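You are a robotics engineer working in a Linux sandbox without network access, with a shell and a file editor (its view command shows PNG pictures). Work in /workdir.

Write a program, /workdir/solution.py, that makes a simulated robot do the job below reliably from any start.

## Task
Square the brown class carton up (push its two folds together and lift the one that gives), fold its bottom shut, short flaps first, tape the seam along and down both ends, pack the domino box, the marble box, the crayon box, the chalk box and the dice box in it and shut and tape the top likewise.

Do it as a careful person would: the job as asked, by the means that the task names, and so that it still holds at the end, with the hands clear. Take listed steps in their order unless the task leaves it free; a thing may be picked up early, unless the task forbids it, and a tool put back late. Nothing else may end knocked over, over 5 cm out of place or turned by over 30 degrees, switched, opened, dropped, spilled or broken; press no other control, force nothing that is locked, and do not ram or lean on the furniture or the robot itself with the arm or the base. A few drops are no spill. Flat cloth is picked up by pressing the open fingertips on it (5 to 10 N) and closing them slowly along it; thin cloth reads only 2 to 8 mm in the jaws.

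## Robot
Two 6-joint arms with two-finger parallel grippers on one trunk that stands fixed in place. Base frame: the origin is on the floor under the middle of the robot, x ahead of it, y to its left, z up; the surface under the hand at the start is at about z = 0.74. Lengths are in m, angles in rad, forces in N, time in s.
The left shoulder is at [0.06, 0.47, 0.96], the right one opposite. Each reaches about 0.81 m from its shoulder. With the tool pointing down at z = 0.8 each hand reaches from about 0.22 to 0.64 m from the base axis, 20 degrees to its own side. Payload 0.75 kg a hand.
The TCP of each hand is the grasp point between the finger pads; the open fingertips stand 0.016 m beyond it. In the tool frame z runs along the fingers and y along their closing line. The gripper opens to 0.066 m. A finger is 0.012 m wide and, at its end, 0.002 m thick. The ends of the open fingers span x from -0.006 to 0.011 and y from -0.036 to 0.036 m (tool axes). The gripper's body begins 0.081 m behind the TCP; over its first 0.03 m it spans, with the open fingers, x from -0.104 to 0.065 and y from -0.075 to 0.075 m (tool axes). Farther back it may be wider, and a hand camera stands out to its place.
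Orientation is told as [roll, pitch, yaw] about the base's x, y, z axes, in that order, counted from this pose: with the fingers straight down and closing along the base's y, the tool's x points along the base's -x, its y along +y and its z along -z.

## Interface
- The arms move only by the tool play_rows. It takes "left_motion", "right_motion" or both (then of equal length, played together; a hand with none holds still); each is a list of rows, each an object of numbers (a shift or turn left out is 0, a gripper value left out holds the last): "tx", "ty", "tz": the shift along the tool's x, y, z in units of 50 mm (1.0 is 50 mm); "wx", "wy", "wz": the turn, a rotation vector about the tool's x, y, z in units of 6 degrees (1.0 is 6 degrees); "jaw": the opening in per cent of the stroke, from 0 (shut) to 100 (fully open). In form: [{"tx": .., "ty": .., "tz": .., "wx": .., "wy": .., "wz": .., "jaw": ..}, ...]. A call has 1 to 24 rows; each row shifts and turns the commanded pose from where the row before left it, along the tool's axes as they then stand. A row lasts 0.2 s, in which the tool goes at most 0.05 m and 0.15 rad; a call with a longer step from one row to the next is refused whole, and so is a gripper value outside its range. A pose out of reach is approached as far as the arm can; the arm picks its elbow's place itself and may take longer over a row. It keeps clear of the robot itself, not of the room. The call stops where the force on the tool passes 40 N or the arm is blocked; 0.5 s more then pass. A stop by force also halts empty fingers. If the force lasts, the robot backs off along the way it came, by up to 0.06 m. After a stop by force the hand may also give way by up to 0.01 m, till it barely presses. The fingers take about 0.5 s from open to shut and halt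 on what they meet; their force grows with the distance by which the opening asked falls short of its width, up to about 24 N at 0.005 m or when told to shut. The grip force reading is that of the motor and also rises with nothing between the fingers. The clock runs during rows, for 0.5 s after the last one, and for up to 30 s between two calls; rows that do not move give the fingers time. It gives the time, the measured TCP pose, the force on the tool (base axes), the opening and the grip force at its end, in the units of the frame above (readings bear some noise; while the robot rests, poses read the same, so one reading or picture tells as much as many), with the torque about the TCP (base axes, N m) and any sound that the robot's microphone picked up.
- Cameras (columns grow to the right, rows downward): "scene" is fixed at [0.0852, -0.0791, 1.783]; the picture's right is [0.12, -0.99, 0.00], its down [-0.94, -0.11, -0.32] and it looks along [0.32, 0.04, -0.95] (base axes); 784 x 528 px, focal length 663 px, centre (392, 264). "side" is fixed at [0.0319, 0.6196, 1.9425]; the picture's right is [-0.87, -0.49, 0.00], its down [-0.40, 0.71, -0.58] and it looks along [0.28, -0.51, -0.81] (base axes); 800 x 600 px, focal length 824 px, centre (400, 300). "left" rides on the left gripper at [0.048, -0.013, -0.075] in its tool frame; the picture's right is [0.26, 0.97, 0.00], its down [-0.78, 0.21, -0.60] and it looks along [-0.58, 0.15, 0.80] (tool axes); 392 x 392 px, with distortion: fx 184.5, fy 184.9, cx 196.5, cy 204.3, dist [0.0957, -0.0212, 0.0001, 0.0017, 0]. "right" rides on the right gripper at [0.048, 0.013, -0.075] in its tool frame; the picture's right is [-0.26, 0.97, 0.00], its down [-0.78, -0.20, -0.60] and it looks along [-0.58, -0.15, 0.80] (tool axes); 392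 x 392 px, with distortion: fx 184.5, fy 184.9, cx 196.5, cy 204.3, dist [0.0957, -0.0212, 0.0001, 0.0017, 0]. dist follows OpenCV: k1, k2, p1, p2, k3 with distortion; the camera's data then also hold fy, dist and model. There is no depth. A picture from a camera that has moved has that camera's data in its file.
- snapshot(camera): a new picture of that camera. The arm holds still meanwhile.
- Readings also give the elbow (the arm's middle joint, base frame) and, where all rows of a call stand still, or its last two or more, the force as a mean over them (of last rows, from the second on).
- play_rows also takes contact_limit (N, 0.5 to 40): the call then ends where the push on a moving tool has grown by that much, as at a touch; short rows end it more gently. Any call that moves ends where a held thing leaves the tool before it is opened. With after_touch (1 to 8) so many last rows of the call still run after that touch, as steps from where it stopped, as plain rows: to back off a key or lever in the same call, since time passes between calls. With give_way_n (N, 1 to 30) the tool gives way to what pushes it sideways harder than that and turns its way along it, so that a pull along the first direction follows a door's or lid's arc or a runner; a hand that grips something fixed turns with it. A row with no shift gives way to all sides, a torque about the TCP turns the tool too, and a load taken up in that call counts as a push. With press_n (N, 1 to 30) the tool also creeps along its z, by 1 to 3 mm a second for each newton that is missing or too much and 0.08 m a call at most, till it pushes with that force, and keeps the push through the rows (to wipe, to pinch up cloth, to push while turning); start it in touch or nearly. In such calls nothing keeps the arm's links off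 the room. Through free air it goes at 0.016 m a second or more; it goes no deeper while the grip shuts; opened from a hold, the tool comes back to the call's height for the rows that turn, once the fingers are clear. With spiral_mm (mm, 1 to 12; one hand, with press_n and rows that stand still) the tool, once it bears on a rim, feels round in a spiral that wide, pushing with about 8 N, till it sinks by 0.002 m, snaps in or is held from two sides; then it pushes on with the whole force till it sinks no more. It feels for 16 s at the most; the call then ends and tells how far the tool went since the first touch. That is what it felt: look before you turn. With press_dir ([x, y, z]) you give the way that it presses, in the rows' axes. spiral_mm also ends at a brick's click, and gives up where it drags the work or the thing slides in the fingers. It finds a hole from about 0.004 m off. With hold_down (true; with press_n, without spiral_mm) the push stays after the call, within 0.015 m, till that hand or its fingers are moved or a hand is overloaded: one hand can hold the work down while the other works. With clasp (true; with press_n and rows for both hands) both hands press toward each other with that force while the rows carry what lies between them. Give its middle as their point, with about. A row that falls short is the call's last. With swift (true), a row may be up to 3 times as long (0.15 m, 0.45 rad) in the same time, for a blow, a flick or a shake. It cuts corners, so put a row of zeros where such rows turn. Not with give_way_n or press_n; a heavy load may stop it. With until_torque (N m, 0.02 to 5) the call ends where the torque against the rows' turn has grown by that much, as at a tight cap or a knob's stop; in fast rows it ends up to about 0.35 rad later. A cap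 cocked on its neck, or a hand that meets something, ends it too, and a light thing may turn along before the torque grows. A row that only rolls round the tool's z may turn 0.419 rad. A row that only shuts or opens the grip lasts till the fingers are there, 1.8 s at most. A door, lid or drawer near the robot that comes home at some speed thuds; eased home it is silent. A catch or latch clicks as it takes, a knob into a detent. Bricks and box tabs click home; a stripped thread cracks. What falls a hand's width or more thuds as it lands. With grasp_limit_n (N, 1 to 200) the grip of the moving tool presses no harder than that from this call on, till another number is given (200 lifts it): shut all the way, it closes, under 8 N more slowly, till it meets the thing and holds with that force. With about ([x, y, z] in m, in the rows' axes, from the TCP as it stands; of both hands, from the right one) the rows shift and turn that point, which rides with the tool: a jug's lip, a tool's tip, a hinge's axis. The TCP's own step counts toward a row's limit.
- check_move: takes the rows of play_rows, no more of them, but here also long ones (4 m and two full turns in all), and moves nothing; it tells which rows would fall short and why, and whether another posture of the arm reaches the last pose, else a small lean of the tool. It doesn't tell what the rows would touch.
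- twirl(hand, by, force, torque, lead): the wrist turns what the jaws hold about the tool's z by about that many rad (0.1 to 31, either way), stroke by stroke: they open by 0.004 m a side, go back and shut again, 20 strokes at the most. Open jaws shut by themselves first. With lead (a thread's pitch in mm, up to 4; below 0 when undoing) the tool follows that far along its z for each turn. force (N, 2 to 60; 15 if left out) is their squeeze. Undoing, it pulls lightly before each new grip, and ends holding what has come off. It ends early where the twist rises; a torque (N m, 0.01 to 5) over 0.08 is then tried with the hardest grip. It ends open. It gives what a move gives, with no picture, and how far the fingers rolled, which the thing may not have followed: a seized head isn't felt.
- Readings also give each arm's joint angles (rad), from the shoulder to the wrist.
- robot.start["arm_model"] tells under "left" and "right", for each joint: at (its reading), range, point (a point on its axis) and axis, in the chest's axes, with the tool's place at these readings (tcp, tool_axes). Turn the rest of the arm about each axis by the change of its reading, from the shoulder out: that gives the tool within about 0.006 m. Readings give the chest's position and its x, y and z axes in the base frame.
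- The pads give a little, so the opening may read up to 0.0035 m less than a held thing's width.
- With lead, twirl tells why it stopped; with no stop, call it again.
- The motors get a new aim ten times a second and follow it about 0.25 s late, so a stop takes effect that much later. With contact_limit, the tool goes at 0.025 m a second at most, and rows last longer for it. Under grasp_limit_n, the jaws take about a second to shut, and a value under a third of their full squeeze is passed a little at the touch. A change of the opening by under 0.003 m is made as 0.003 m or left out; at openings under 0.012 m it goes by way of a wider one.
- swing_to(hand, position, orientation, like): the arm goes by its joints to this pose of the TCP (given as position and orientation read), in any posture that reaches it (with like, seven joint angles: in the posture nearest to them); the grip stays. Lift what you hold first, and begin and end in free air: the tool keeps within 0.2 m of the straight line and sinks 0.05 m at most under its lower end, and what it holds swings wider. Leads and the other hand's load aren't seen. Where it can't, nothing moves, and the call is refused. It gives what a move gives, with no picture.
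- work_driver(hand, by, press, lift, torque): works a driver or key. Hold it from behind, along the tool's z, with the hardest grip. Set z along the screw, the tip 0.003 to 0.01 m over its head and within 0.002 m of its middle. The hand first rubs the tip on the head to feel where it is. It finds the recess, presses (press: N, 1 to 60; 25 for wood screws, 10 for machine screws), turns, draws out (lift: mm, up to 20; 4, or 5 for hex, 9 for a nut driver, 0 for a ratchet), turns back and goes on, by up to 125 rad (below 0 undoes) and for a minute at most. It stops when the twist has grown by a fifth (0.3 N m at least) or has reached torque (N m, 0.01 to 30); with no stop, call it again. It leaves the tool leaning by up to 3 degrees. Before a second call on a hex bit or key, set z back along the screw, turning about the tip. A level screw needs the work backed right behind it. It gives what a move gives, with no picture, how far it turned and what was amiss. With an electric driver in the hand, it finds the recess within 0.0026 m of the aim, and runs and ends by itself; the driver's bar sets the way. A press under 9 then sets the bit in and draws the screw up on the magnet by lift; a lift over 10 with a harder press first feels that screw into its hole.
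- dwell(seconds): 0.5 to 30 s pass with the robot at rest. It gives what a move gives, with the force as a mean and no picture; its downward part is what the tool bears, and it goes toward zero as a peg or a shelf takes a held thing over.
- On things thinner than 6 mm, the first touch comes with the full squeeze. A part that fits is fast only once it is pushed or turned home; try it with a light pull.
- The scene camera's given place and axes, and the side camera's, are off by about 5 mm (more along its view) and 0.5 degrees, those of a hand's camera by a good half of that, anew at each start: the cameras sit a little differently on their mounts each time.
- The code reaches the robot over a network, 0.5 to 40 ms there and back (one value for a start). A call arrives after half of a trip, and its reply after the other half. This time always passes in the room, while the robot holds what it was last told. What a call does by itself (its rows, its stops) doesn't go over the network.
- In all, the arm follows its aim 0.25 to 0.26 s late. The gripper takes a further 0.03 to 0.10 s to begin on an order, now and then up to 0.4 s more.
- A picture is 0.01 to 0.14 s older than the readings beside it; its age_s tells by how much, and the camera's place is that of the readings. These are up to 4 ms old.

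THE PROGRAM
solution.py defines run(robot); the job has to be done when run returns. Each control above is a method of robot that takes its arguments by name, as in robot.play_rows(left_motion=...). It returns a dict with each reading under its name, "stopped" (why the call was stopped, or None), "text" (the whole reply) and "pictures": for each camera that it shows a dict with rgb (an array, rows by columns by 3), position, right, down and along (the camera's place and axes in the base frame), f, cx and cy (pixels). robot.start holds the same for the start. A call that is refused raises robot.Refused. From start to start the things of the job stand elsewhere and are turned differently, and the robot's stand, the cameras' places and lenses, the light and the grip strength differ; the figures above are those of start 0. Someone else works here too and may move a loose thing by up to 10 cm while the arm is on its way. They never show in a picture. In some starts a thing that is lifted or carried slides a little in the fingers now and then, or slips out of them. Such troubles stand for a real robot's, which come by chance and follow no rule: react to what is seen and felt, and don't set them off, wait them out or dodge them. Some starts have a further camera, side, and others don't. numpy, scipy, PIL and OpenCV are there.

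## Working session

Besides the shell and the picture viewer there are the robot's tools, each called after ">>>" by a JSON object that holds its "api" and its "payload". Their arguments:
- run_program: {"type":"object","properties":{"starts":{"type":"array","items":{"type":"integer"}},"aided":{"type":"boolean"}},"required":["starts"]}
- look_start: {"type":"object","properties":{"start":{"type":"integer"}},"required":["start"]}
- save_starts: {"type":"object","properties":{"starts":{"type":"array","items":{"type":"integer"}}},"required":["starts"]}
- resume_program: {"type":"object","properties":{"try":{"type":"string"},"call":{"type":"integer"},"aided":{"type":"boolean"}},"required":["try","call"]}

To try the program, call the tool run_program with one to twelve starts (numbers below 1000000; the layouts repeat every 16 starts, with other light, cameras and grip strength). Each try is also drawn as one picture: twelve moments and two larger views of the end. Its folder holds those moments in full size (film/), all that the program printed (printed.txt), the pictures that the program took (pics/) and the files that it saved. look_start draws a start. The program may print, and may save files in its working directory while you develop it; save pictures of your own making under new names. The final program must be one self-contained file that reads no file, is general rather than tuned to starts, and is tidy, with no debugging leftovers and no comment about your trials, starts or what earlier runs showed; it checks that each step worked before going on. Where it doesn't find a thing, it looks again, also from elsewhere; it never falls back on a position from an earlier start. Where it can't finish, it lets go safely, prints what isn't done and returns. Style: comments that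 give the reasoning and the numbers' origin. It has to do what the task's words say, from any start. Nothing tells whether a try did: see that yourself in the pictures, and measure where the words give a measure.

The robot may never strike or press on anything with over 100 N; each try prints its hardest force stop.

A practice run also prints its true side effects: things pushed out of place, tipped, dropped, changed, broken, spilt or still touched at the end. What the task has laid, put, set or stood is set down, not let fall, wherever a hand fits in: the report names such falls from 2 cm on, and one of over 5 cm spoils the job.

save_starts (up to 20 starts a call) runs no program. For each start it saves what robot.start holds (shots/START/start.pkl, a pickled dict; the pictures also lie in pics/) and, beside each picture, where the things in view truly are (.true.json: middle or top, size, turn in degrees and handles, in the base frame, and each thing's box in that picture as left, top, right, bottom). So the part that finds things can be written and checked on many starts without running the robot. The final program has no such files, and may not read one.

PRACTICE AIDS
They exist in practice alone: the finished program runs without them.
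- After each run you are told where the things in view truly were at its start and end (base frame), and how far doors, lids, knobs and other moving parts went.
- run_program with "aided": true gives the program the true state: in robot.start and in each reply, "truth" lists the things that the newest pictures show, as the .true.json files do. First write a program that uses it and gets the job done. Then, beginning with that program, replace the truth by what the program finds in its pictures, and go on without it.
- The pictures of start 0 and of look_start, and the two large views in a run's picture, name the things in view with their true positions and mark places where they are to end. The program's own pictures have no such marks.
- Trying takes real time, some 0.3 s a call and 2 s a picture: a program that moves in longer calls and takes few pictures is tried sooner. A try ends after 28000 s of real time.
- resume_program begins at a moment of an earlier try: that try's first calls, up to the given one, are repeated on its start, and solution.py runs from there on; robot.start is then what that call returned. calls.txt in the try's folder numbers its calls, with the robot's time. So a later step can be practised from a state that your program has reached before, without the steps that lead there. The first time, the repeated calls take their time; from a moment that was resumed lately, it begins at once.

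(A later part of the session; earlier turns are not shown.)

>>> {"api": "run_program", "payload": {"starts": [55,56,57,58,60,61,63,67,69,78]}}

```text
start 55: the program ran to its end; ended at 1763 s after 1024 calls; force stops 0; side effects: none; picture: runs/130_start55/film.png
truly, at the start (base frame, m): brown class carton middle [0.358, -0.093, 0.742], turned -81.0 degrees; domino box middle [0.428, 0.225, 0.767], turned -107.0 degrees; brown class carton inside top [0.314, -0.1, 0.828], turned -81.0 degrees; marble box middle [0.449, 0.358, 0.768], turned -114.0 degrees; crayon box middle [0.608, 0.298, 0.763], turned -112.0 degrees; chalk box middle [0.522, 0.191, 0.762], turned -105.0 degrees; dice box middle [0.527, 0.326, 0.765], turned -108.0 degrees; goods board middle [0.506, 0.263, 0.744], turned 160.0 degrees; brown class carton left bottom flap middle [0.264, -0.072, 0.749], turned to 0.0 degrees (shut 90.0, open 0.0); brown class carton front bottom flap middle [0.265, -0.107, 0.742], turned to 0.0 degrees (shut 90.0, open 0.0); brown class carton left wall middle [0.353, -0.058, 0.749], turned to 2.0 degrees (shut 90.0, open 0.0); brown class carton left top flap middle [0.442, -0.045, 0.749], turned to 0.0 degrees (shut 90.0, open 0.0); brown class carton front top flap middle [0.451, -0.079, 0.742], turned to 0.0 degrees (shut 90.0, open 0.0); brown class carton back bottom flap middle [0.291, -0.275, 0.752], turned to 0.0 degrees (shut 90.0, open 0.0); brown class carton back wall middle [0.384, -0.261, 0.752], turned to 178.0 degrees (shut 90.0, open 0.0); brown class carton back top flap middle [0.476, -0.247, 0.752], turned to 0.0 degrees (shut 90.0, open 0.0)
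truly, at the end (base frame, m): brown class carton middle [0.424, -0.103, 0.792], turned -48.0 degrees; domino box middle [0.423, -0.173, 0.765], turned 132.0 degrees; brown class carton inside top [0.359, -0.161, 0.748], turned -48.0 degrees; marble box middle [0.379, -0.242, 0.766], turned 132.0 degrees; crayon box middle [0.293, -0.152, 0.761], turned 131.0 degrees; chalk box middle [0.352, -0.094, 0.76], turned -47.0 degrees; dice box middle [0.296, -0.154, 0.791], turned -48.0 degrees
truly, parts that move: brown class carton left bottom flap turns from 90 (shut) to 0 (open) degrees: 0 at the start, -3.5 to 124.4 on the way, 89.7 at the end; brown class carton front bottom flap turns from 90 (shut) to 0 (open) degrees: 0 at the start, -27.6 to 90.3 on the way, 90 at the end; brown class carton left wall turns from 90 (shut) to 0 (open) degrees: 2 at the start, 2 to 135 on the way, 88.7 at the end; brown class carton left top flap turns from 90 (shut) to 0 (open) degrees: 0 at the start, -1.1 to 108 on the way, 90 at the end; brown class carton front top flap turns from 90 (shut) to 0 (open) degrees: 0 at the start, -25.3 to 90.3 on the way, 90.2 at the end; brown class carton back bottom flap turns from 90 (shut) to 0 (open) degrees: 0 at the start, -30.1 to 90.3 on the way, 90 at the end; brown class carton back wall turns from 90 (shut) to 0 (open) degrees: 178 at the start, 45 to 178 on the way, 91.3 at the end; brown class carton back top flap turns from 90 (shut) to 0 (open) degrees: 0 at the start, -29.4 to 90.3 on the way, 90.2 at the end

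start 56: the program ran to its end; ended at 2155 s after 1204 calls; force stops 0; side effects: none; picture: runs/130_start56/film.png
truly, at the start (base frame, m): brown class carton middle [0.438, -0.16, 0.742], turned -100.0 degrees; domino box middle [0.448, 0.252, 0.767], turned 175.0 degrees; brown class carton inside top [0.394, -0.152, 0.828], turned -100.0 degrees; marble box middle [0.583, 0.259, 0.768], turned 168.0 degrees; crayon box middle [0.556, 0.091, 0.763], turned 170.0 degrees; chalk box middle [0.434, 0.153, 0.762], turned 177.0 degrees; dice box middle [0.567, 0.176, 0.765], turned 174.0 degrees; goods board middle [0.501, 0.184, 0.744], turned 82.0 degrees; brown class carton left bottom flap middle [0.355, -0.11, 0.749], turned to 0.0 degrees (shut 90.0, open 0.0); brown class carton front bottom flap middle [0.345, -0.144, 0.742], turned to 0.0 degrees (shut 90.0, open 0.0); brown class carton left wall middle [0.444, -0.125, 0.749], turned to 2.0 degrees (shut 90.0, open 0.0); brown class carton back bottom flap middle [0.316, -0.311, 0.752], turned to 0.0 degrees (shut 90.0, open 0.0); brown class carton right bottom flap middle [0.314, -0.347, 0.745], turned to -0.0 degrees (shut 90.0, open 0.0); brown class carton back wall middle [0.409, -0.327, 0.752], turned to 178.0 degrees (shut 90.0, open 0.0); brown class carton left top flap middle [0.533, -0.141, 0.749], turned to 0.0 degrees (shut 90.0, open 0.0); brown class carton front top flap middle [0.53, -0.176, 0.742], turned to 0.0 degrees (shut 90.0, open 0.0)
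truly, at the end (base frame, m): brown class carton middle [0.432, -0.099, 0.792], turned -48.0 degrees; domino box middle [0.427, -0.165, 0.765], turned 128.0 degrees; brown class carton inside top [0.367, -0.157, 0.748], turned -48.0 degrees; marble box middle [0.379, -0.238, 0.766], turned -49.0 degrees; crayon box middle [0.298, -0.142, 0.761], turned 132.0 degrees; chalk box middle [0.355, -0.089, 0.76], turned 126.0 degrees; dice box middle [0.306, -0.149, 0.791], turned 131.0 degrees
truly, parts that move: brown class carton left bottom flap turns from 90 (shut) to 0 (open) degrees: 0 at the start, -2.1 to 126 on the way, 89.7 at the end; brown class carton front bottom flap turns from 90 (shut) to 0 (open) degrees: 0 at the start, -29.4 to 90.3 on the way, 90 at the end; brown class carton left wall turns from 90 (shut) to 0 (open) degrees: 2 at the start, 2 to 135 on the way, 89 at the end; brown class carton back bottom flap turns from 90 (shut) to 0 (open) degrees: 0 at the start, -29.6 to 90.3 on the way, 90 at the end; brown class carton right bottom flap turns from 90 (shut) to 0 (open) degrees: -0 at the start, -0.8 to 116.4 on the way, 89.7 at the end; brown class carton back wall turns from 90 (shut) to 0 (open) degrees: 178 at the start, 45 to 178 on the way, 91 at the end; brown class carton left top flap turns from 90 (shut) to 0 (open) degrees: 0 at the start, -1.4 to 108.3 on the way, 89.9 at the end; brown class carton front top flap turns from 90 (shut) to 0 (open) degrees: 0 at the start, -23.4 to 90.3 on the way, 90.2 at the end
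Trying to square the carton up: the fingers have slipped off the fold.

start 57: the program ran to its end; ended at 2011 s after 1125 calls; force stops 0; side effects: none; picture: runs/130_start57/film.png
truly, at the start (base frame, m): brown class carton middle [0.41, -0.146, 0.742], turned -70.0 degrees; domino box middle [0.448, 0.272, 0.767], turned 131.0 degrees; brown class carton inside top [0.368, -0.161, 0.828], turned -70.0 degrees; marble box middle [0.55, 0.184, 0.768], turned 124.0 degrees; crayon box middle [0.414, 0.081, 0.763], turned 126.0 degrees; chalk box middle [0.369, 0.21, 0.762], turned 133.0 degrees; dice box middle [0.481, 0.135, 0.765], turned 130.0 degrees; brown class carton front bottom flap middle [0.322, -0.178, 0.742], turned to 0.0 degrees (shut 90.0, open 0.0); brown class carton left bottom flap middle [0.314, -0.144, 0.749], turned to 0.0 degrees (shut 90.0, open 0.0); brown class carton left wall middle [0.399, -0.113, 0.749], turned to 2.0 degrees (shut 90.0, open 0.0); brown class carton back bottom flap middle [0.379, -0.338, 0.752], turned to 0.0 degrees (shut 90.0, open 0.0); goods board middle [0.439, 0.186, 0.744], turned 38.0 degrees; brown class carton back wall middle [0.467, -0.307, 0.752], turned to 178.0 degrees (shut 90.0, open 0.0); brown class carton right bottom flap middle [0.394, -0.37, 0.745], turned to -0.0 degrees (shut 90.0, open 0.0); brown class carton left top flap middle [0.483, -0.083, 0.749], turned to 0.0 degrees (shut 90.0, open 0.0); brown class carton front top flap middle [0.499, -0.115, 0.742], turned to 0.0 degrees (shut 90.0, open 0.0)
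truly, at the end (base frame, m): brown class carton middle [0.43, -0.099, 0.792], turned -46.0 degrees; domino box middle [0.428, -0.165, 0.765], turned 133.0 degrees; brown class carton inside top [0.367, -0.159, 0.748], turned -46.0 degrees; marble box middle [0.385, -0.239, 0.766], turned -45.0 degrees; crayon box middle [0.294, -0.152, 0.761], turned 132.0 degrees; chalk box middle [0.355, -0.094, 0.76], turned -47.0 degrees; dice box middle [0.305, -0.159, 0.791], turned 135.0 degrees; blue tape gun middle [0.422, -0.552, 0.769], turned 28.0 degrees
truly, parts that move: brown class carton front bottom flap turns from 90 (shut) to 0 (open) degrees: 0 at the start, -28.5 to 90.3 on the way, 90 at the end; brown class carton left bottom flap turns from 90 (shut) to 0 (open) degrees: 0 at the start, -4.5 to 126.2 on the way, 89.7 at the end; brown class carton left wall turns from 90 (shut) to 0 (open) degrees: 2 at the start, 2 to 135 on the way, 89.3 at the end; brown class carton back bottom flap turns from 90 (shut) to 0 (open) degrees: 0 at the start, -29.3 to 90.3 on the way, 90 at the end; brown class carton back wall turns from 90 (shut) to 0 (open) degrees: 178 at the start, 45 to 178 on the way, 90.7 at the end; brown class carton right bottom flap turns from 90 (shut) to 0 (open) degrees: -0 at the start, -0 to 116.7 on the way, 89.7 at the end; brown class carton left top flap turns from 90 (shut) to 0 (open) degrees: 0 at the start, -1.4 to 109.4 on the way, 90 at the end; brown class carton front top flap turns from 90 (shut) to 0 (open) degrees: 0 at the start, -25.2 to 90.3 on the way, 90.2 at the end

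start 58: the program ran to its end; ended at 705 s after 416 calls; force stops 1, the hardest at 40 N; side effects: none; picture: runs/130_start58/film.png
truly, at the start (base frame, m): brown class carton middle [0.469, -0.203, 0.742], turned -63.0 degrees; domino box middle [0.53, 0.037, 0.767], turned -16.0 degrees; brown class carton inside top [0.43, -0.223, 0.828], turned -63.0 degrees; marble box middle [0.397, 0.056, 0.768], turned -23.0 degrees; crayon box middle [0.454, 0.216, 0.763], turned -21.0 degrees; chalk box middle [0.563, 0.132, 0.762], turned -14.0 degrees; dice box middle [0.428, 0.134, 0.765], turned -17.0 degrees; brown class carton left bottom flap middle [0.373, -0.212, 0.749], turned to 0.0 degrees (shut 90.0, open 0.0); brown class carton front bottom flap middle [0.386, -0.246, 0.742], turned to 0.0 degrees (shut 90.0, open 0.0); brown class carton left wall middle [0.454, -0.172, 0.749], turned to 2.0 degrees (shut 90.0, open 0.0); goods board middle [0.491, 0.114, 0.744], turned -109.0 degrees; brown class carton left top flap middle [0.534, -0.131, 0.749], turned to 0.0 degrees (shut 90.0, open 0.0); brown class carton back bottom flap middle [0.462, -0.397, 0.752], turned to 0.0 degrees (shut 90.0, open 0.0); brown class carton front top flap middle [0.553, -0.161, 0.742], turned to 0.0 degrees (shut 90.0, open 0.0); brown class carton back wall middle [0.546, -0.355, 0.752], turned to 178.0 degrees (shut 90.0, open 0.0); brown class carton right bottom flap middle [0.482, -0.427, 0.745], turned to -0.0 degrees (shut 90.0, open 0.0)
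truly, at the end (base frame, m): brown class carton middle [0.324, -0.219, 0.876], turned -46.0 degrees; domino box middle [0.53, 0.038, 0.767], turned -16.0 degrees; brown class carton inside top [0.386, -0.159, 0.921], turned -46.0 degrees; marble box middle [0.397, 0.056, 0.768], turned -23.0 degrees; crayon box middle [0.454, 0.216, 0.763], turned -21.0 degrees; chalk box middle [0.563, 0.132, 0.762], turned -14.0 degrees; dice box middle [0.428, 0.134, 0.765], turned -17.0 degrees; blue tape gun middle [0.484, -0.605, 0.769], turned 10.0 degrees
truly, parts that move: brown class carton left bottom flap turns from 90 (shut) to 0 (open) degrees: 0 at the start, -0.8 to 127.2 on the way, 88.2 at the end; brown class carton front bottom flap turns from 90 (shut) to 0 (open) degrees: 0 at the start, -26.2 to 90.3 on the way, 53.1 at the end; brown class carton left wall turns from 90 (shut) to 0 (open) degrees: 2 at the start, 2 to 135 on the way, 89 at the end; brown class carton left top flap turns from 90 (shut) to 0 (open) degrees: 0 at the start, -1.3 to 0.1 on the way, -0.6 at the end; brown class carton back bottom flap turns from 90 (shut) to 0 (open) degrees: 0 at the start, -28.6 to 90.3 on the way, 53 at the end; brown class carton front top flap turns from 90 (shut) to 0 (open) degrees: 0 at the start, -0.3 to 6.4 on the way, 1.5 at the end; brown class carton back wall turns from 90 (shut) to 0 (open) degrees: 178 at the start, 45 to 178 on the way, 91 at the end; brown class carton right bottom flap turns from 90 (shut) to 0 (open) degrees: -0 at the start, -3.2 to 117.1 on the way, 88.2 at the end
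Trying to shut the bottom and tape one half of it: stopped in row 11 (right hand): the force on the tool passed its limit at 40 N (the readings are from after the stop); the commanded pose is now the measured one.
Trying to shut the bottom and tape one half of it: nothing was felt under the hand.
Trying to shut the bottom and tape one half of it: nothing was felt under the hand.
Trying to shut the bottom and tape one half of it: nothing was felt under the hand.
Trying to shut the bottom and tape one half of it: nothing was felt under the hand.
Trying to shut the bottom and tape one half of it: nothing was felt under the hand.
failed 4 Snag('given up')

start 60: the program ran to its end; ended at 2176 s after 1300 calls; force stops 0; side effects: none; picture: runs/130_start60/film.png
truly, at the start (base frame, m): brown class carton middle [0.396, -0.162, 0.742], turned -101.0 degrees; domino box middle [0.512, 0.089, 0.767], turned 15.0 degrees; brown class carton inside top [0.352, -0.153, 0.828], turned -101.0 degrees; marble box middle [0.389, 0.036, 0.768], turned 8.0 degrees; crayon box middle [0.355, 0.203, 0.763], turned 10.0 degrees; chalk box middle [0.492, 0.187, 0.762], turned 17.0 degrees; dice box middle [0.375, 0.119, 0.765], turned 14.0 degrees; goods board middle [0.439, 0.135, 0.744], turned -78.0 degrees; brown class carton left wall middle [0.402, -0.128, 0.749], turned to 2.0 degrees (shut 90.0, open 0.0); brown class carton back wall middle [0.363, -0.329, 0.752], turned to 178.0 degrees (shut 90.0, open 0.0); brown class carton left bottom flap middle [0.314, -0.11, 0.749], turned to 0.0 degrees (shut 90.0, open 0.0); brown class carton front bottom flap middle [0.304, -0.144, 0.742], turned to 0.0 degrees (shut 90.0, open 0.0); brown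 class carton back bottom flap middle [0.27, -0.31, 0.752], turned to 0.0 degrees (shut 90.0, open 0.0); brown class carton front top flap middle [0.488, -0.18, 0.742], turned to 0.0 degrees (shut 90.0, open 0.0); brown class carton left top flap middle [0.491, -0.145, 0.749], turned to 0.0 degrees (shut 90.0, open 0.0); brown class carton right wall middle [0.356, -0.363, 0.745], turned to 2.0 degrees (shut 90.0, open 0.0)
truly, at the end (base frame, m): brown class carton middle [0.427, -0.113, 0.792], turned -47.0 degrees; domino box middle [0.418, -0.179, 0.765], turned 133.0 degrees; brown class carton inside top [0.364, -0.173, 0.748], turned -47.0 degrees; marble box middle [0.377, -0.253, 0.766], turned -49.0 degrees; crayon box middle [0.296, -0.157, 0.761], turned 134.0 degrees; chalk box middle [0.35, -0.1, 0.76], turned -47.0 degrees; dice box middle [0.306, -0.166, 0.791], turned 135.0 degrees
truly, parts that move: brown class carton left wall turns from 90 (shut) to 0 (open) degrees: 2 at the start, 2 to 135 on the way, 90.2 at the end; brown class carton back wall turns from 90 (shut) to 0 (open) degrees: 178 at the start, 45 to 178 on the way, 89.8 at the end; brown class carton left bottom flap turns from 90 (shut) to 0 (open) degrees: 0 at the start, 0 to 125.6 on the way, 89.7 at the end; brown class carton front bottom flap turns from 90 (shut) to 0 (open) degrees: 0 at the start, -26.9 to 90.3 on the way, 90 at the end; brown class carton back bottom flap turns from 90 (shut) to 0 (open) degrees: 0 at the start, -30.4 to 90.3 on the way, 90 at the end; brown class carton front top flap turns from 90 (shut) to 0 (open) degrees: 0 at the start, -24.7 to 90.3 on the way, 90.2 at the end; brown class carton left top flap turns from 90 (shut) to 0 (open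) degrees: 0 at the start, -1.1 to 110.5 on the way, 89.9 at the end; brown class carton right wall turns from 90 (shut) to 0 (open) degrees: 2 at the start, 2 to 135 on the way, 90.2 at the end
Trying to shut the top and tape one half of it: the end of the carton has got out of the gun's reach.
Trying to shut the top and tape one half of it: the tape does not take on the seam.

start 61: the program ran to its end; ended at 2165 s after 1293 calls; force stops 0; side effects: none; picture: runs/130_start61/film.png
truly, at the start (base frame, m): brown class carton middle [0.411, -0.039, 0.742], turned -62.0 degrees; domino box middle [0.381, 0.269, 0.767], turned -96.0 degrees; brown class carton inside top [0.372, -0.059, 0.828], turned -62.0 degrees; marble box middle [0.376, 0.404, 0.768], turned -103.0 degrees; crayon box middle [0.543, 0.375, 0.763], turned -101.0 degrees; chalk box middle [0.48, 0.254, 0.762], turned -94.0 degrees; dice box middle [0.458, 0.387, 0.765], turned -97.0 degrees; brown class carton left bottom flap middle [0.315, -0.049, 0.749], turned to 0.0 degrees (shut 90.0, open 0.0); brown class carton left wall middle [0.395, -0.008, 0.749], turned to 2.0 degrees (shut 90.0, open 0.0); brown class carton front bottom flap middle [0.328, -0.082, 0.742], turned to 0.0 degrees (shut 90.0, open 0.0); goods board middle [0.45, 0.321, 0.744], turned 171.0 degrees; brown class carton left top flap middle [0.475, 0.034, 0.749], turned to 0.0 degrees (shut 90.0, open 0.0); brown class carton front top flap middle [0.494, 0.005, 0.742], turned to 0.0 degrees (shut 90.0, open 0.0); brown class carton back bottom flap middle [0.406, -0.233, 0.752], turned to 0.0 degrees (shut 90.0, open 0.0); brown class carton back wall middle [0.49, -0.189, 0.752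], turned to 178.0 degrees (shut 90.0, open 0.0); brown class carton back top flap middle [0.573, -0.146, 0.752], turned to 0.0 degrees (shut 90.0, open 0.0)
truly, at the end (base frame, m): brown class carton middle [0.436, -0.097, 0.792], turned -47.0 degrees; domino box middle [0.434, -0.167, 0.765], turned 134.0 degrees; brown class carton inside top [0.372, -0.155, 0.748], turned -47.0 degrees; marble box middle [0.392, -0.237, 0.766], turned 130.0 degrees; crayon box middle [0.305, -0.147, 0.761], turned -50.0 degrees; chalk box middle [0.366, -0.09, 0.76], turned -46.0 degrees; dice box middle [0.313, -0.151, 0.791], turned -48.0 degrees
truly, parts that move: brown class carton left bottom flap turns from 90 (shut) to 0 (open) degrees: 0 at the start, -6.7 to 126.5 on the way, 89.7 at the end; brown class carton left wall turns from 90 (shut) to 0 (open) degrees: 2 at the start, 2 to 135 on the way, 88.7 at the end; brown class carton front bottom flap turns from 90 (shut) to 0 (open) degrees: 0 at the start, -24.4 to 90.3 on the way, 90 at the end; brown class carton left top flap turns from 90 (shut) to 0 (open) degrees: 0 at the start, -0.9 to 107.6 on the way, 90 at the end; brown class carton front top flap turns from 90 (shut) to 0 (open) degrees: 0 at the start, -23.5 to 90.3 on the way, 90.3 at the end; brown class carton back bottom flap turns from 90 (shut) to 0 (open) degrees: 0 at the start, -27.4 to 90.3 on the way, 90 at the end; brown class carton back wall turns from 90 (shut) to 0 (open) degrees: 178 at the start, 45 to 178 on the way, 91.3 at the end; brown class carton back top flap turns from 90 (shut) to 0 (open) degrees: 0 at the start, -27.2 to 90.3 on the way, 90.1 at the end
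Trying to tape the other half of the bottom: the tape does not reach down the end.

start 63: the program ran to its end; ended at 1925 s after 1144 calls; force stops 0; side effects: none; picture: runs/130_start63/film.png
truly, at the start (base frame, m): brown class carton middle [0.442, -0.092, 0.742], turned -98.0 degrees; domino box middle [0.48, 0.326, 0.767], turned 138.0 degrees; brown class carton inside top [0.398, -0.085, 0.828], turned -98.0 degrees; marble box middle [0.592, 0.252, 0.768], turned 131.0 degrees; crayon box middle [0.471, 0.133, 0.763], turned 133.0 degrees; chalk box middle [0.41, 0.255, 0.762], turned 140.0 degrees; dice box middle [0.53, 0.195, 0.765], turned 137.0 degrees; brown class carton left bottom flap middle [0.358, -0.044, 0.749], turned to 0.0 degrees (shut 90.0, open 0.0); brown class carton front bottom flap middle [0.349, -0.078, 0.742], turned to 0.0 degrees (shut 90.0, open 0.0); brown class carton left wall middle [0.447, -0.057, 0.749], turned to 2.0 degrees (shut 90.0, open 0.0); goods board middle [0.482, 0.24, 0.744], turned 45.0 degrees; brown class carton back bottom flap middle [0.325, -0.246, 0.752], turned to 0.0 degrees (shut 90.0, open 0.0); brown class carton left top flap middle [0.536, -0.07, 0.749], turned to 0.0 degrees (shut 90.0, open 0.0); brown class carton back wall middle [0.417, -0.26, 0.752], turned to 178.0 degrees (shut 90.0, open 0.0); brown class carton front top flap middle [0.535, -0.105, 0.742], turned to 0.0 degrees (shut 90.0, open 0.0); brown class carton back top flap middle [0.51, -0.273, 0.752], turned to 0.0 degrees (shut 90.0, open 0.0)
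truly, at the end (base frame, m): brown class carton middle [0.424, -0.105, 0.792], turned -48.0 degrees; domino box middle [0.422, -0.167, 0.765], turned 131.0 degrees; brown class carton inside top [0.36, -0.164, 0.748], turned -48.0 degrees; marble box middle [0.377, -0.242, 0.766], turned -50.0 degrees; chalk box middle [0.352, -0.088, 0.76], turned -48.0 degrees; dice box middle [0.298, -0.153, 0.791], turned 132.0 degrees; blue tape gun middle [0.419, -0.485, 0.769], turned -11.0 degrees
truly, parts that move: brown class carton left bottom flap turns from 90 (shut) to 0 (open) degrees: 0 at the start, -6.2 to 126.3 on the way, 89.7 at the end; brown class carton front bottom flap turns from 90 (shut) to 0 (open) degrees: 0 at the start, -26.7 to 90.3 on the way, 90 at the end; brown class carton left wall turns from 90 (shut) to 0 (open) degrees: 2 at the start, 2 to 135 on the way, 91.6 at the end; brown class carton back bottom flap turns from 90 (shut) to 0 (open) degrees: 0 at the start, -29.9 to 90.3 on the way, 90 at the end; brown class carton left top flap turns from 90 (shut) to 0 (open) degrees: 0 at the start, -1.4 to 109 on the way, 89.9 at the end; brown class carton back wall turns from 90 (shut) to 0 (open) degrees: 178 at the start, 45 to 178 on the way, 88.4 at the end; brown class carton front top flap turns from 90 (shut) to 0 (open) degrees: 0 at the start, -24.1 to 90.3 on the way, 90.2 at the end; brown class carton back top flap turns from 90 (shut) to 0 (open) degrees: 0 at the start, -31.3 to 90.3 on the way, 90.1 at the end
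Trying to square the carton up: the carton has not opened.

start 67: the program ran to its end; ended at 2005 s after 1167 calls; force stops 1, the hardest at 40 N; side effects: none; picture: runs/130_start67/film.png
truly, at the start (base frame, m): domino box middle [0.53, 0.341, 0.767], turned 161.0 degrees; brown class carton inside top [0.39, -0.038, 0.828], turned -119.0 degrees; marble box middle [0.662, 0.316, 0.768], turned 154.0 degrees; crayon box middle [0.597, 0.159, 0.763], turned 156.0 degrees; chalk box middle [0.493, 0.248, 0.762], turned 163.0 degrees; dice box middle [0.627, 0.239, 0.765], turned 160.0 degrees; brown class carton left bottom flap middle [0.367, 0.014, 0.749], turned to 0.0 degrees (shut 90.0, open 0.0); brown class carton front bottom flap middle [0.347, -0.014, 0.742], turned to 0.0 degrees (shut 90.0, open 0.0); brown class carton left wall middle [0.446, -0.03, 0.749], turned to 2.0 degrees (shut 90.0, open 0.0); goods board middle [0.565, 0.262, 0.744], turned 68.0 degrees; brown class carton back bottom flap middle [0.263, -0.162, 0.752], turned to 0.0 degrees (shut 90.0, open 0.0); brown class carton back wall middle [0.345, -0.208, 0.752], turned to 178.0 degrees (shut 90.0, open 0.0); brown class carton left top flap middle [0.524, -0.074, 0.749], turned to 0.0 degrees (shut 90.0, open 0.0); brown class carton front top flap middle [0.51, -0.106, 0.742], turned to 0.0 degrees (shut 90.0, open 0.0); brown class carton right bottom flap middle [0.25, -0.195, 0.745], turned to -0.0 degrees (shut 90.0, open 0.0); brown class carton right wall middle [0.328, -0.239, 0.745], turned to 2.0 degrees (shut 90.0, open 0.0)
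truly, at the end (base frame, m): brown class carton middle [0.421, -0.098, 0.792], turned -45.0 degrees; domino box middle [0.413, -0.156, 0.765], turned 131.0 degrees; brown class carton inside top [0.359, -0.159, 0.748], turned -45.0 degrees; marble box middle [0.374, -0.237, 0.766], turned -48.0 degrees; crayon box middle [0.289, -0.146, 0.761], turned 133.0 degrees; chalk box middle [0.339, -0.082, 0.76], turned 131.0 degrees; dice box middle [0.294, -0.149, 0.791], turned 131.0 degrees
truly, parts that move: brown class carton left bottom flap turns from 90 (shut) to 0 (open) degrees: 0 at the start, -7.7 to 126.5 on the way, 89.7 at the end; brown class carton front bottom flap turns from 90 (shut) to 0 (open) degrees: 0 at the start, -26.7 to 90.3 on the way, 90 at the end; brown class carton left wall turns from 90 (shut) to 0 (open) degrees: 2 at the start, 2 to 135 on the way, 91.9 at the end; brown class carton back bottom flap turns from 90 (shut) to 0 (open) degrees: 0 at the start, -29.2 to 90.3 on the way, 90 at the end; brown class carton back wall turns from 90 (shut) to 0 (open) degrees: 178 at the start, 45 to 178 on the way, 88.1 at the end; brown class carton left top flap turns from 90 (shut) to 0 (open) degrees: 0 at the start, -0.8 to 110.9 on the way, 89.9 at the end; brown class carton front top flap turns from 90 (shut) to 0 (open) degrees: 0 at the start, -26.6 to 90.3 on the way, 90.1 at the end; brown class carton right bottom flap turns from 90 (shut) to 0 (open) degrees: -0 at the start, -0 to 118.5 on the way, 89.7 at the end
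Trying to shut the top and tape one half of it: the end of the carton has got out of the gun's reach.

start 69: the program ran to its end; ended at 2288 s after 1340 calls; force stops 0; side effects: none; picture: runs/130_start69/film.png
truly, at the start (base frame, m): brown class carton middle [0.368, -0.253, 0.742], turned -68.0 degrees; domino box middle [0.436, 0.147, 0.767], turned -155.0 degrees; brown class carton inside top [0.327, -0.27, 0.828], turned -68.0 degrees; marble box middle [0.549, 0.22, 0.768], turned -162.0 degrees; crayon box middle [0.61, 0.061, 0.763], turned -160.0 degrees; chalk box middle [0.473, 0.054, 0.762], turned -153.0 degrees; dice box middle [0.576, 0.14, 0.765], turned -156.0 degrees; brown class carton back wall middle [0.432, -0.411, 0.752], turned to 178.0 degrees (shut 90.0, open 0.0); brown class carton back top flap middle [0.519, -0.375, 0.752], turned to 0.0 degrees (shut 90.0, open 0.0); brown class carton front top flap middle [0.455, -0.218, 0.742], turned to 0.0 degrees (shut 90.0, open 0.0); brown class carton back bottom flap middle [0.345, -0.446, 0.752], turned to 0.0 degrees (shut 90.0, open 0.0); brown class carton left top flap middle [0.438, -0.187, 0.749], turned to 0.0 degrees (shut 90.0, open 0.0); brown class carton left wall middle [0.355, -0.221, 0.749], turned to 2.0 degrees (shut 90.0, open 0.0); goods board middle [0.516, 0.114, 0.744], turned 112.0 degrees; brown class carton front bottom flap middle [0.281, -0.289, 0.742], turned to 0.0 degrees (shut 90.0, open 0.0); brown class carton left bottom flap middle [0.272, -0.255, 0.749], turned to 0.0 degrees (shut 90.0, open 0.0)
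truly, at the end (base frame, m): brown class carton middle [0.431, -0.096, 0.792], turned -48.0 degrees; brown class carton inside top [0.367, -0.155, 0.748], turned -48.0 degrees; marble box middle [0.382, -0.235, 0.766], turned -47.0 degrees; crayon box middle [0.297, -0.148, 0.761], turned 132.0 degrees; chalk box middle [0.359, -0.087, 0.76], turned 133.0 degrees; dice box middle [0.304, -0.15, 0.791], turned 133.0 degrees; blue tape gun middle [0.488, -0.662, 0.769], turned 15.0 degrees
truly, parts that move: brown class carton back wall turns from 90 (shut) to 0 (open) degrees: 178 at the start, 45 to 178 on the way, 92.1 at the end; brown class carton back top flap turns from 90 (shut) to 0 (open) degrees: 0 at the start, -30.7 to 90.3 on the way, 90.2 at the end; brown class carton front top flap turns from 90 (shut) to 0 (open) degrees: 0 at the start, -22.4 to 90.3 on the way, 90.2 at the end; brown class carton back bottom flap turns from 90 (shut) to 0 (open) degrees: 0 at the start, -30 to 90.3 on the way, 90 at the end; brown class carton left top flap turns from 90 (shut) to 0 (open) degrees: 0 at the start, -1.1 to 110.9 on the way, 90 at the end; brown class carton left wall turns from 90 (shut) to 0 (open) degrees: 2 at the start, 2 to 135 on the way, 87.9 at the end; brown class carton front bottom flap turns from 90 (shut) to 0 (open) degrees: 0 at the start, -23.2 to 90.3 on the way, 90 at the end; brown class carton left bottom flap turns from 90 (shut) to 0 (open) degrees: 0 at the start, -3.9 to 126.5 on the way, 89.7 at the end
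Trying to shut the bottom and tape one half of it: the end of the carton has got out of the gun's reach.
Trying to pack the domino box: the domino box is not in the fingers.
Trying to shut the top and tape one half of it: the end of the carton has got out of the gun's reach.

start 78: the program ran to its end; ended at 1937 s after 1112 calls; force stops 0; side effects: none; picture: runs/130_start78/film.png
truly, at the start (base frame, m): brown class carton middle [0.386, -0.141, 0.742], turned -107.0 degrees; domino box middle [0.382, 0.201, 0.767], turned -174.0 degrees; brown class carton inside top [0.344, -0.128, 0.828], turned -107.0 degrees; marble box middle [0.513, 0.234, 0.768], turned 179.0 degrees; crayon box middle [0.52, 0.064, 0.763], turned -179.0 degrees; chalk box middle [0.388, 0.101, 0.762], turned -172.0 degrees; dice box middle [0.513, 0.15, 0.765], turned -175.0 degrees; brown class carton left wall middle [0.396, -0.107, 0.749], turned to 2.0 degrees (shut 90.0, open 0.0); brown class carton left top flap middle [0.482, -0.134, 0.749], turned to 0.0 degrees (shut 90.0, open 0.0); brown class carton front top flap middle [0.476, -0.168, 0.742], turned to 0.0 degrees (shut 90.0, open 0.0); brown class carton left bottom flap middle [0.311, -0.081, 0.749], turned to 0.0 degrees (shut 90.0, open 0.0); brown class carton front bottom flap middle [0.296, -0.113, 0.742], turned to 0.0 degrees (shut 90.0, open 0.0); brown class carton back wall middle [0.336, -0.303, 0.752], turned to 178.0 degrees (shut 90.0, open 0.0); brown class carton back top flap middle [0.426, -0.331, 0.752], turned to 0.0 degrees (shut 90.0, open 0.0); brown class carton back bottom flap middle [0.246, -0.275, 0.752], turned to 0.0 degrees (shut 90.0, open 0.0); goods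 board middle [0.448, 0.144, 0.744], turned 93.0 degrees
truly, at the end (base frame, m): brown class carton middle [0.431, -0.092, 0.792], turned -47.0 degrees; domino box middle [0.426, -0.159, 0.765], turned 131.0 degrees; brown class carton inside top [0.368, -0.151, 0.748], turned -47.0 degrees; marble box middle [0.384, -0.232, 0.766], turned -46.0 degrees; crayon box middle [0.299, -0.143, 0.761], turned 134.0 degrees; chalk box middle [0.353, -0.086, 0.76], turned -51.0 degrees; dice box middle [0.304, -0.146, 0.791], turned 133.0 degrees; blue tape gun middle [0.401, -0.532, 0.769], turned -14.0 degrees
truly, parts that move: brown class carton left wall turns from 90 (shut) to 0 (open) degrees: 2 at the start, 2 to 135 on the way, 88.8 at the end; brown class carton left top flap turns from 90 (shut) to 0 (open) degrees: 0 at the start, -1.6 to 106.7 on the way, 90 at the end; brown class carton front top flap turns from 90 (shut) to 0 (open) degrees: 0 at the start, -21.4 to 90.3 on the way, 90.2 at the end; brown class carton left bottom flap turns from 90 (shut) to 0 (open) degrees: 0 at the start, -7.7 to 126 on the way, 89.7 at the end; brown class carton front bottom flap turns from 90 (shut) to 0 (open) degrees: 0 at the start, -25.5 to 90.3 on the way, 90 at the end; brown class carton back wall turns from 90 (shut) to 0 (open) degrees: 178 at the start, 45 to 178 on the way, 91.2 at the end; brown class carton back top flap turns from 90 (shut) to 0 (open) degrees: 0 at the start, -29.9 to 90.3 on the way, 90.2 at the end; brown class carton back bottom flap turns from 90 (shut) to 0 (open) degrees: 0 at the start, -25.6 to 90.3 on the way, 90 at the end
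```

```bash
cd /workdir; grep -n "SNAG\|####\|!!" runs/130_start58/log.txt | cut -c1-260 | tail -22; grep -n "!!.*force\|SNAG" runs/130_start67/log.txt | cut -c1-260
```

```text
1:0 #### step 0 look round t=0
35:45 #### step 1 square the carton up t=99
154:118 #### step 2 stand the carton up t=206
174:136 #### step 3 pull the carton square t=267
259:192 #### step 4 shut the bottom and tape one half of it t=383
366:281   !! stopped in row 11 (right hand): the force on the tool passed its limit at 40 N (the readings are from after the stop); the commanded pose is now the measured one
368:281 SNAG shut the bottom and tape one half of it stopped in row 11 (right hand): the force on the tool passed its limit at 40 N (the readings are from after the stop); the commanded pose is now the measured one take_gun:1959 < tape_half:2110
403:311 SNAG shut the bottom and tape one half of it nothing was felt under the hand touch_down:346 < drag:1484 < lay_gun:2056 < bring_gun:2082 < ready_gun:2087 < tape_half:2106
433:335 SNAG shut the bottom and tape one half of it nothing was felt under the hand touch_down:346 < drag:1484 < lay_gun:2056 < bring_gun:2082 < ready_gun:2087 < tape_half:2106
464:360 SNAG shut the bottom and tape one half of it nothing was felt under the hand touch_down:346 < drag:1484 < lay_gun:2056 < bring_gun:2082 < ready_gun:2087 < tape_half:2106
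494:384 SNAG shut the bottom and tape one half of it nothing was felt under the hand touch_down:346 < drag:1484 < lay_gun:2056 < bring_gun:2082 < ready_gun:2087 < tape_half:2106
526:410 SNAG shut the bottom and tape one half of it nothing was felt under the hand touch_down:346 < drag:1484 < lay_gun:2056 < bring_gun:2082 < ready_gun:2087 < tape_half:2106
639:433   !! stopped in row 1 (right hand): the force on the tool passed its limit at 40 N (the readings are from after the stop); the commanded pose is now the measured one
1236:850 SNAG shut the top and tape one half of it the end of the carton has got out of the gun's reach tape_half:2109
```

```bash
cd /workdir; sed -n '/def room_to_shut/,/def way_to/p' src/40_job.py; sed -n '/def tape_half/,/def turn_round/p' src/40_job.py
```

```text
    def room_to_shut(self, carton, floor=-1):
        def rooms():
            yield self.clearance(carton.footprint()) + 0.008
            yield reach('left', [folder_pose(carton, angle) for angle in range(-12, 59, 14)], 0)
            for pose in straddle_pose(carton), anchor_pose(carton, 90), end_pusher_pose(carton, 'left', 115):
                yield reach('left', [pose])
            for pose in end_pusher_pose(carton, 'right', -15), span_pose(carton, 0.06):
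                yield reach('right', [pose])
            yield gun_room(carton, TOP, 0.13)
            yield gun_room(carton, END, 0) - 0.05       # the carton may turn by 10 degrees while it is shut
        return least_of(rooms(), floor)

    def bench(self, rim):
        """The place at which the carton is shut and taped: both hands and the gun have to reach it."""
        best = roomiest(Carton(np.array([0.36, -0.162, 0]), -52, rim).nearby(0.04, 10), self.room_to_shut, 'shut the carton', enough=0.022)
        self.note('bench', best, self.room_to_shut(best))
        return best

    def keep_at_bench(self, needed):
        """The light carton wanders as it is worked on, and is brought back when that leaves too little room."""
        goal = replace(self.bench(self.carton.rim), corner=self.carton.corner, flaps=self.carton.flaps)
        goal.yaw = near_angle(goal.yaw, self.carton.yaw)
        needed = min(needed, self.room_to_shut(goal) - 0.008)
        self.note('room', self.room_to_shut(self.carton), needed)
        if max(self.carton.flaps[side] for side in SIDES) > 20:
            self.slide(goal, lambda carton: self.room_to_shut(carton) > needed)
        for _ in range(2):
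            if self.room_to_shut(self.carton) > needed:
                return
            self.fetch()
            self.take_hold()
            self.haul(goal, lift=0.01)
            self.arms.settle(*HANDS, rounds=2, free=Z, limit=0.025)
            self.leave(goal, *HANDS)

    def shear(self, corner):
        """Hold the standing carton at this corner angle for a while."""
        start = self.carton
        goal = roomiest(replace(start, corner=corner).nearby(), lambda goal, floor: least_of(
            (self.room_to_hold(start.toward(goal, part), floor) for part in (1, 0.6)), floor), 'pull the carton square')
        self.note('shear', self.room_to_hold(start), goal, self.room_to_hold(goal))
        self.haul(goal, pieces=3)
        self.arms.settle(*HANDS, rounds=2, limit=0.025)
        self.check('sheared')
        self.arms.wait(30)
        self.haul(replace(self.carton, corner=90), pieces=3)

    def true_up(self):
        """The creases spring back to a slant, at which the push on the short flaps would flatten the carton. Pulled
        as far past square and kept there, they settle near square. The long flaps are then spread."""
        self.stand_up()
        past = 47
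        for attempt in range(5):
            slant = 90 - self.carton.corner
            if abs(slant) < 6 and max(self.carton.flaps[side] for side in SIDES) < -6:
                return
            self.fetch()
            self.take_hold()
            if abs(slant) >= 6:
                # A crease keeps about three quarters of any further bend.
                past = min(past + slant / 0.75, 60) if attempt and slant > 0 else past
                self.shear(90 + (past if slant > 0 else -35))
            self.haul(replace(self.bench(self.carton.rim), flaps=self.carton.flaps), lift=0.012)
            self.spread_and_leave()
        raise Snag('the carton does not stay square')

    # -------------------------------------------------------- shutting
    def fold_short_flaps(self):
        """Both at once, so that the two pushes cancel and the light carton stays where it is."""
        self.keep_at_bench(0.004)
        arms, carton = self.arms, self.carton

        def poses(angle):
            return {end: end_pusher_pose(carton, end, angle) for end in ENDS}

        self.arrive(poses(min(carton.flaps[end] for end in ENDS) - 15), dict.fromkeys(HANDS, 50))
        # Card keeps more of a sharper bend, but the boxes leave room for only 20 degrees past level.
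        for angles in np.array_split(np.linspace(-5, 110 if carton.rim == RIM_ON_BOTTOM else 115, 13), 5):
            arms.track(poses, angles)
            if max(arms.force(hand)[2] for hand in HANDS) > 18:
                raise Snag('a short flap does not give')
        arms.settle(*HANDS, rounds=2)
        self.check('short in')
        arms.wait(30)
        arms.track(poses, (100, 80, 60, 45))
        self.withdraw(*HANDS)
        self.park()
        self.carton = self.eyes.carton(carton.folded(68, *ENDS))
        if min(self.carton.flaps[end] for end in ENDS) < 45:
            raise Snag('a short flap has not stayed down')

    def crease_far_flap(self):
        """The far flap is creased in the left hand's grip, since a push would only shove the carton along."""
        arms, carton = self.arms, self.carton
        self.arrive({'left': folder_pose(carton, carton.flaps['far'])}, {'left': 100})
        self.pinch('left')

        def folder(angle):
            return {'left': folder_pose(carton, angle)}

        arms.track(folder, np.linspace(carton.flaps['far'], 58, 10)[1:], pieces=3, limit=0.025)
        self.check('far in')
        arms.wait(4)
        arms.track(folder, (48, 38), limit=0.025)
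        arms.let_go({'left': 70})
        self.carton = carton.folded(90, *ENDS).folded(35, 'far')
        self.withdraw('left', by=0.07)
        # The wrist turns right round for the next hold, so the hand changes places high over the flaps.
        arms.go('left', self.raised('left', arms.aim['left'], 0.11))
        arms.travel({'left': self.raised('left', self.clear_of('left', anchor_pose(carton, 15), 0.08), 0.07)})

    def fold_far_flap(self):
        """A long flap jams on short flaps that have sprung up, so the right hand holds those down until it is over them."""
        self.keep_at_bench(0.018)
        arms, carton = self.arms, self.carton
        over = carton.flaps['far'] > 45
        if not over:
            self.arrive({'right': span_pose(carton, 0.05)}, {'right': 100}, back=0.03)
            arms.go('right', span_pose(carton, -0.011), step=0.012)
            arms.settle('right', rounds=2)
        if carton.flaps['far'] <= 20:
            self.crease_far_flap()

        def pusher(angle):
            return {'left': anchor_pose(carton, angle)}

        self.arrive(pusher(15), {'left': 0}, back=0.02)
        arms.track(pusher, range(22, 72, 6), pieces=3)
        if np.linalg.norm(arms.missing('left')) > 0.024:
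            raise Snag('the far flap jams')
        if not over:
            arms.yield_up('right')
            arms.shift('right', 0.12 * Z, step=0.02)
        arms.track(pusher, (80, 90), pieces=2, free=Z)
        arms.press('left', 13)
        arms.settle('left', rounds=2, free=Z)
        self.park('right')
        self.see_held('far')

    def see_held(self, *sides):
        """See where the carton has got to, now that the left hand holds these flaps down. Let go, they would rise to 50."""
        before = self.carton
        self.carton = self.eyes.carton(before.folded(90, *sides)).folded(50, *sides)
        moved = np.linalg.norm(self.carton.corners() - before.corners(), axis=1).max()
        if moved > 0.05 or self.arms.missing('left')[2] > 0.015:
            raise Snag('the carton has slid from under the left hand')

    def fold_near_flap(self):
        """The left hand holds the carton down meanwhile, and then takes over both flaps."""
        arms, carton = self.arms, self.carton

        def pusher(angle):
            return {'right': side_pusher_pose(carton, angle)}

        first = min(carton.flaps['near'], 20) - 15
        self.arrive(pusher(first), {'right': 100})
        arms.track(pusher, np.linspace(first, 68, 10)[1:], pieces=4)
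        if carton.flaps['near'] <= 20 and arms.force('right')[2] < 3.5:      # an uncreased flap pushes back with 5 N or more
            raise Snag('the near flap is not under the finger')
        self.carton = carton.folded(45, 'near')
        arms.track(pusher, (78, 88), pieces=2, free=Z)
        arms.press('right', 7)
        self.unload('left')
        self.straddle()
        self.withdraw('right', by=0.1)
        self.park('right')
        self.see_held(*SIDES)

    def shut(self):
        """Fold whatever is not down yet, the short flaps first. The left hand stays on the long flaps."""
        if min(self.carton.flaps[side] for side in SIDES) > 20 and self.seam_taped().sum() > 2:
            self.keep_at_bench(0.012)
            self.straddle()
            return
        if self.carton.flaps['far'] <= 20 and min(self.carton.flaps[end] for end in ENDS) < 45:
            self.true_up()
            self.fold_short_flaps()
        self.fold_far_flap()
        self.fold_near_flap()

    def straddle(self):
        pose = straddle_pose(self.carton)
        self.arrive({'left': shifted(pose, 0.015 * Z)}, {'left': 100}, back=0.02)
        self.arms.go('left', pose, step=0.006)
        self.arms.press('left', 13)
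        self.arms.settle('left', rounds=2, free=Z)

    # -------------------------------------------------------- taping
    @staticmethod
    def way_to(gun):
    def tape_half(self):
        """From the middle along the seam and down the right end, while the left hand holds the carton and its flaps."""
        self.ready_gun()
        self.shut()
        if gun_room(self.carton, END, 0) < 0.02:
            raise Snag('the end of the carton has got out of the gun\'s reach')
        self.take_gun()
        taper = Taper(self.arms, self.carton)
        taper.draw(-0.02)
        self.carton = self.carton.folded(90, *SIDES)
        self.note('seam', taper.side, taper.level)
        taper.end(*self.stroke)
        taper.fly((0.16, 0.05, 90), (0.1, 0.1, 66))
        self.put_gun_back()
        self.unload('left')
        self.withdraw('left', by=0.08)
        self.park()
        self.find_gun()
        self.carton = self.eyes.carton(self.carton)
        if not self.seam_taped()[6:].all():
            raise Snag('the tape has a gap')
        poses = (end_viewing_pose(self.carton, skew) for skew in (0, -15, -30, -45))
        self.arms.travel({'right': roomiest(poses, lambda pose, floor: reach('right', [pose]), 'look at the end')})
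        taped = self.eyes.view('right').taped(self.carton, END, (-0.011, -0.03, -0.048))
        self.park('right')
        if not taped.all():
            self.stroke = np.clip(self.stroke + (0.005, -0.005) * ~taped[::2], -0.05, 0.007)
            raise Snag('the tape does not reach down the end')

    def seam_taped(self):
        """Whether each twelfth of the seam, from left to right, has tape on it."""
        return self.eyes.view().taped(self.carton, TOP, (np.arange(12) - 5.5) * LENGTH / 12)

    def turn_round(self):
```

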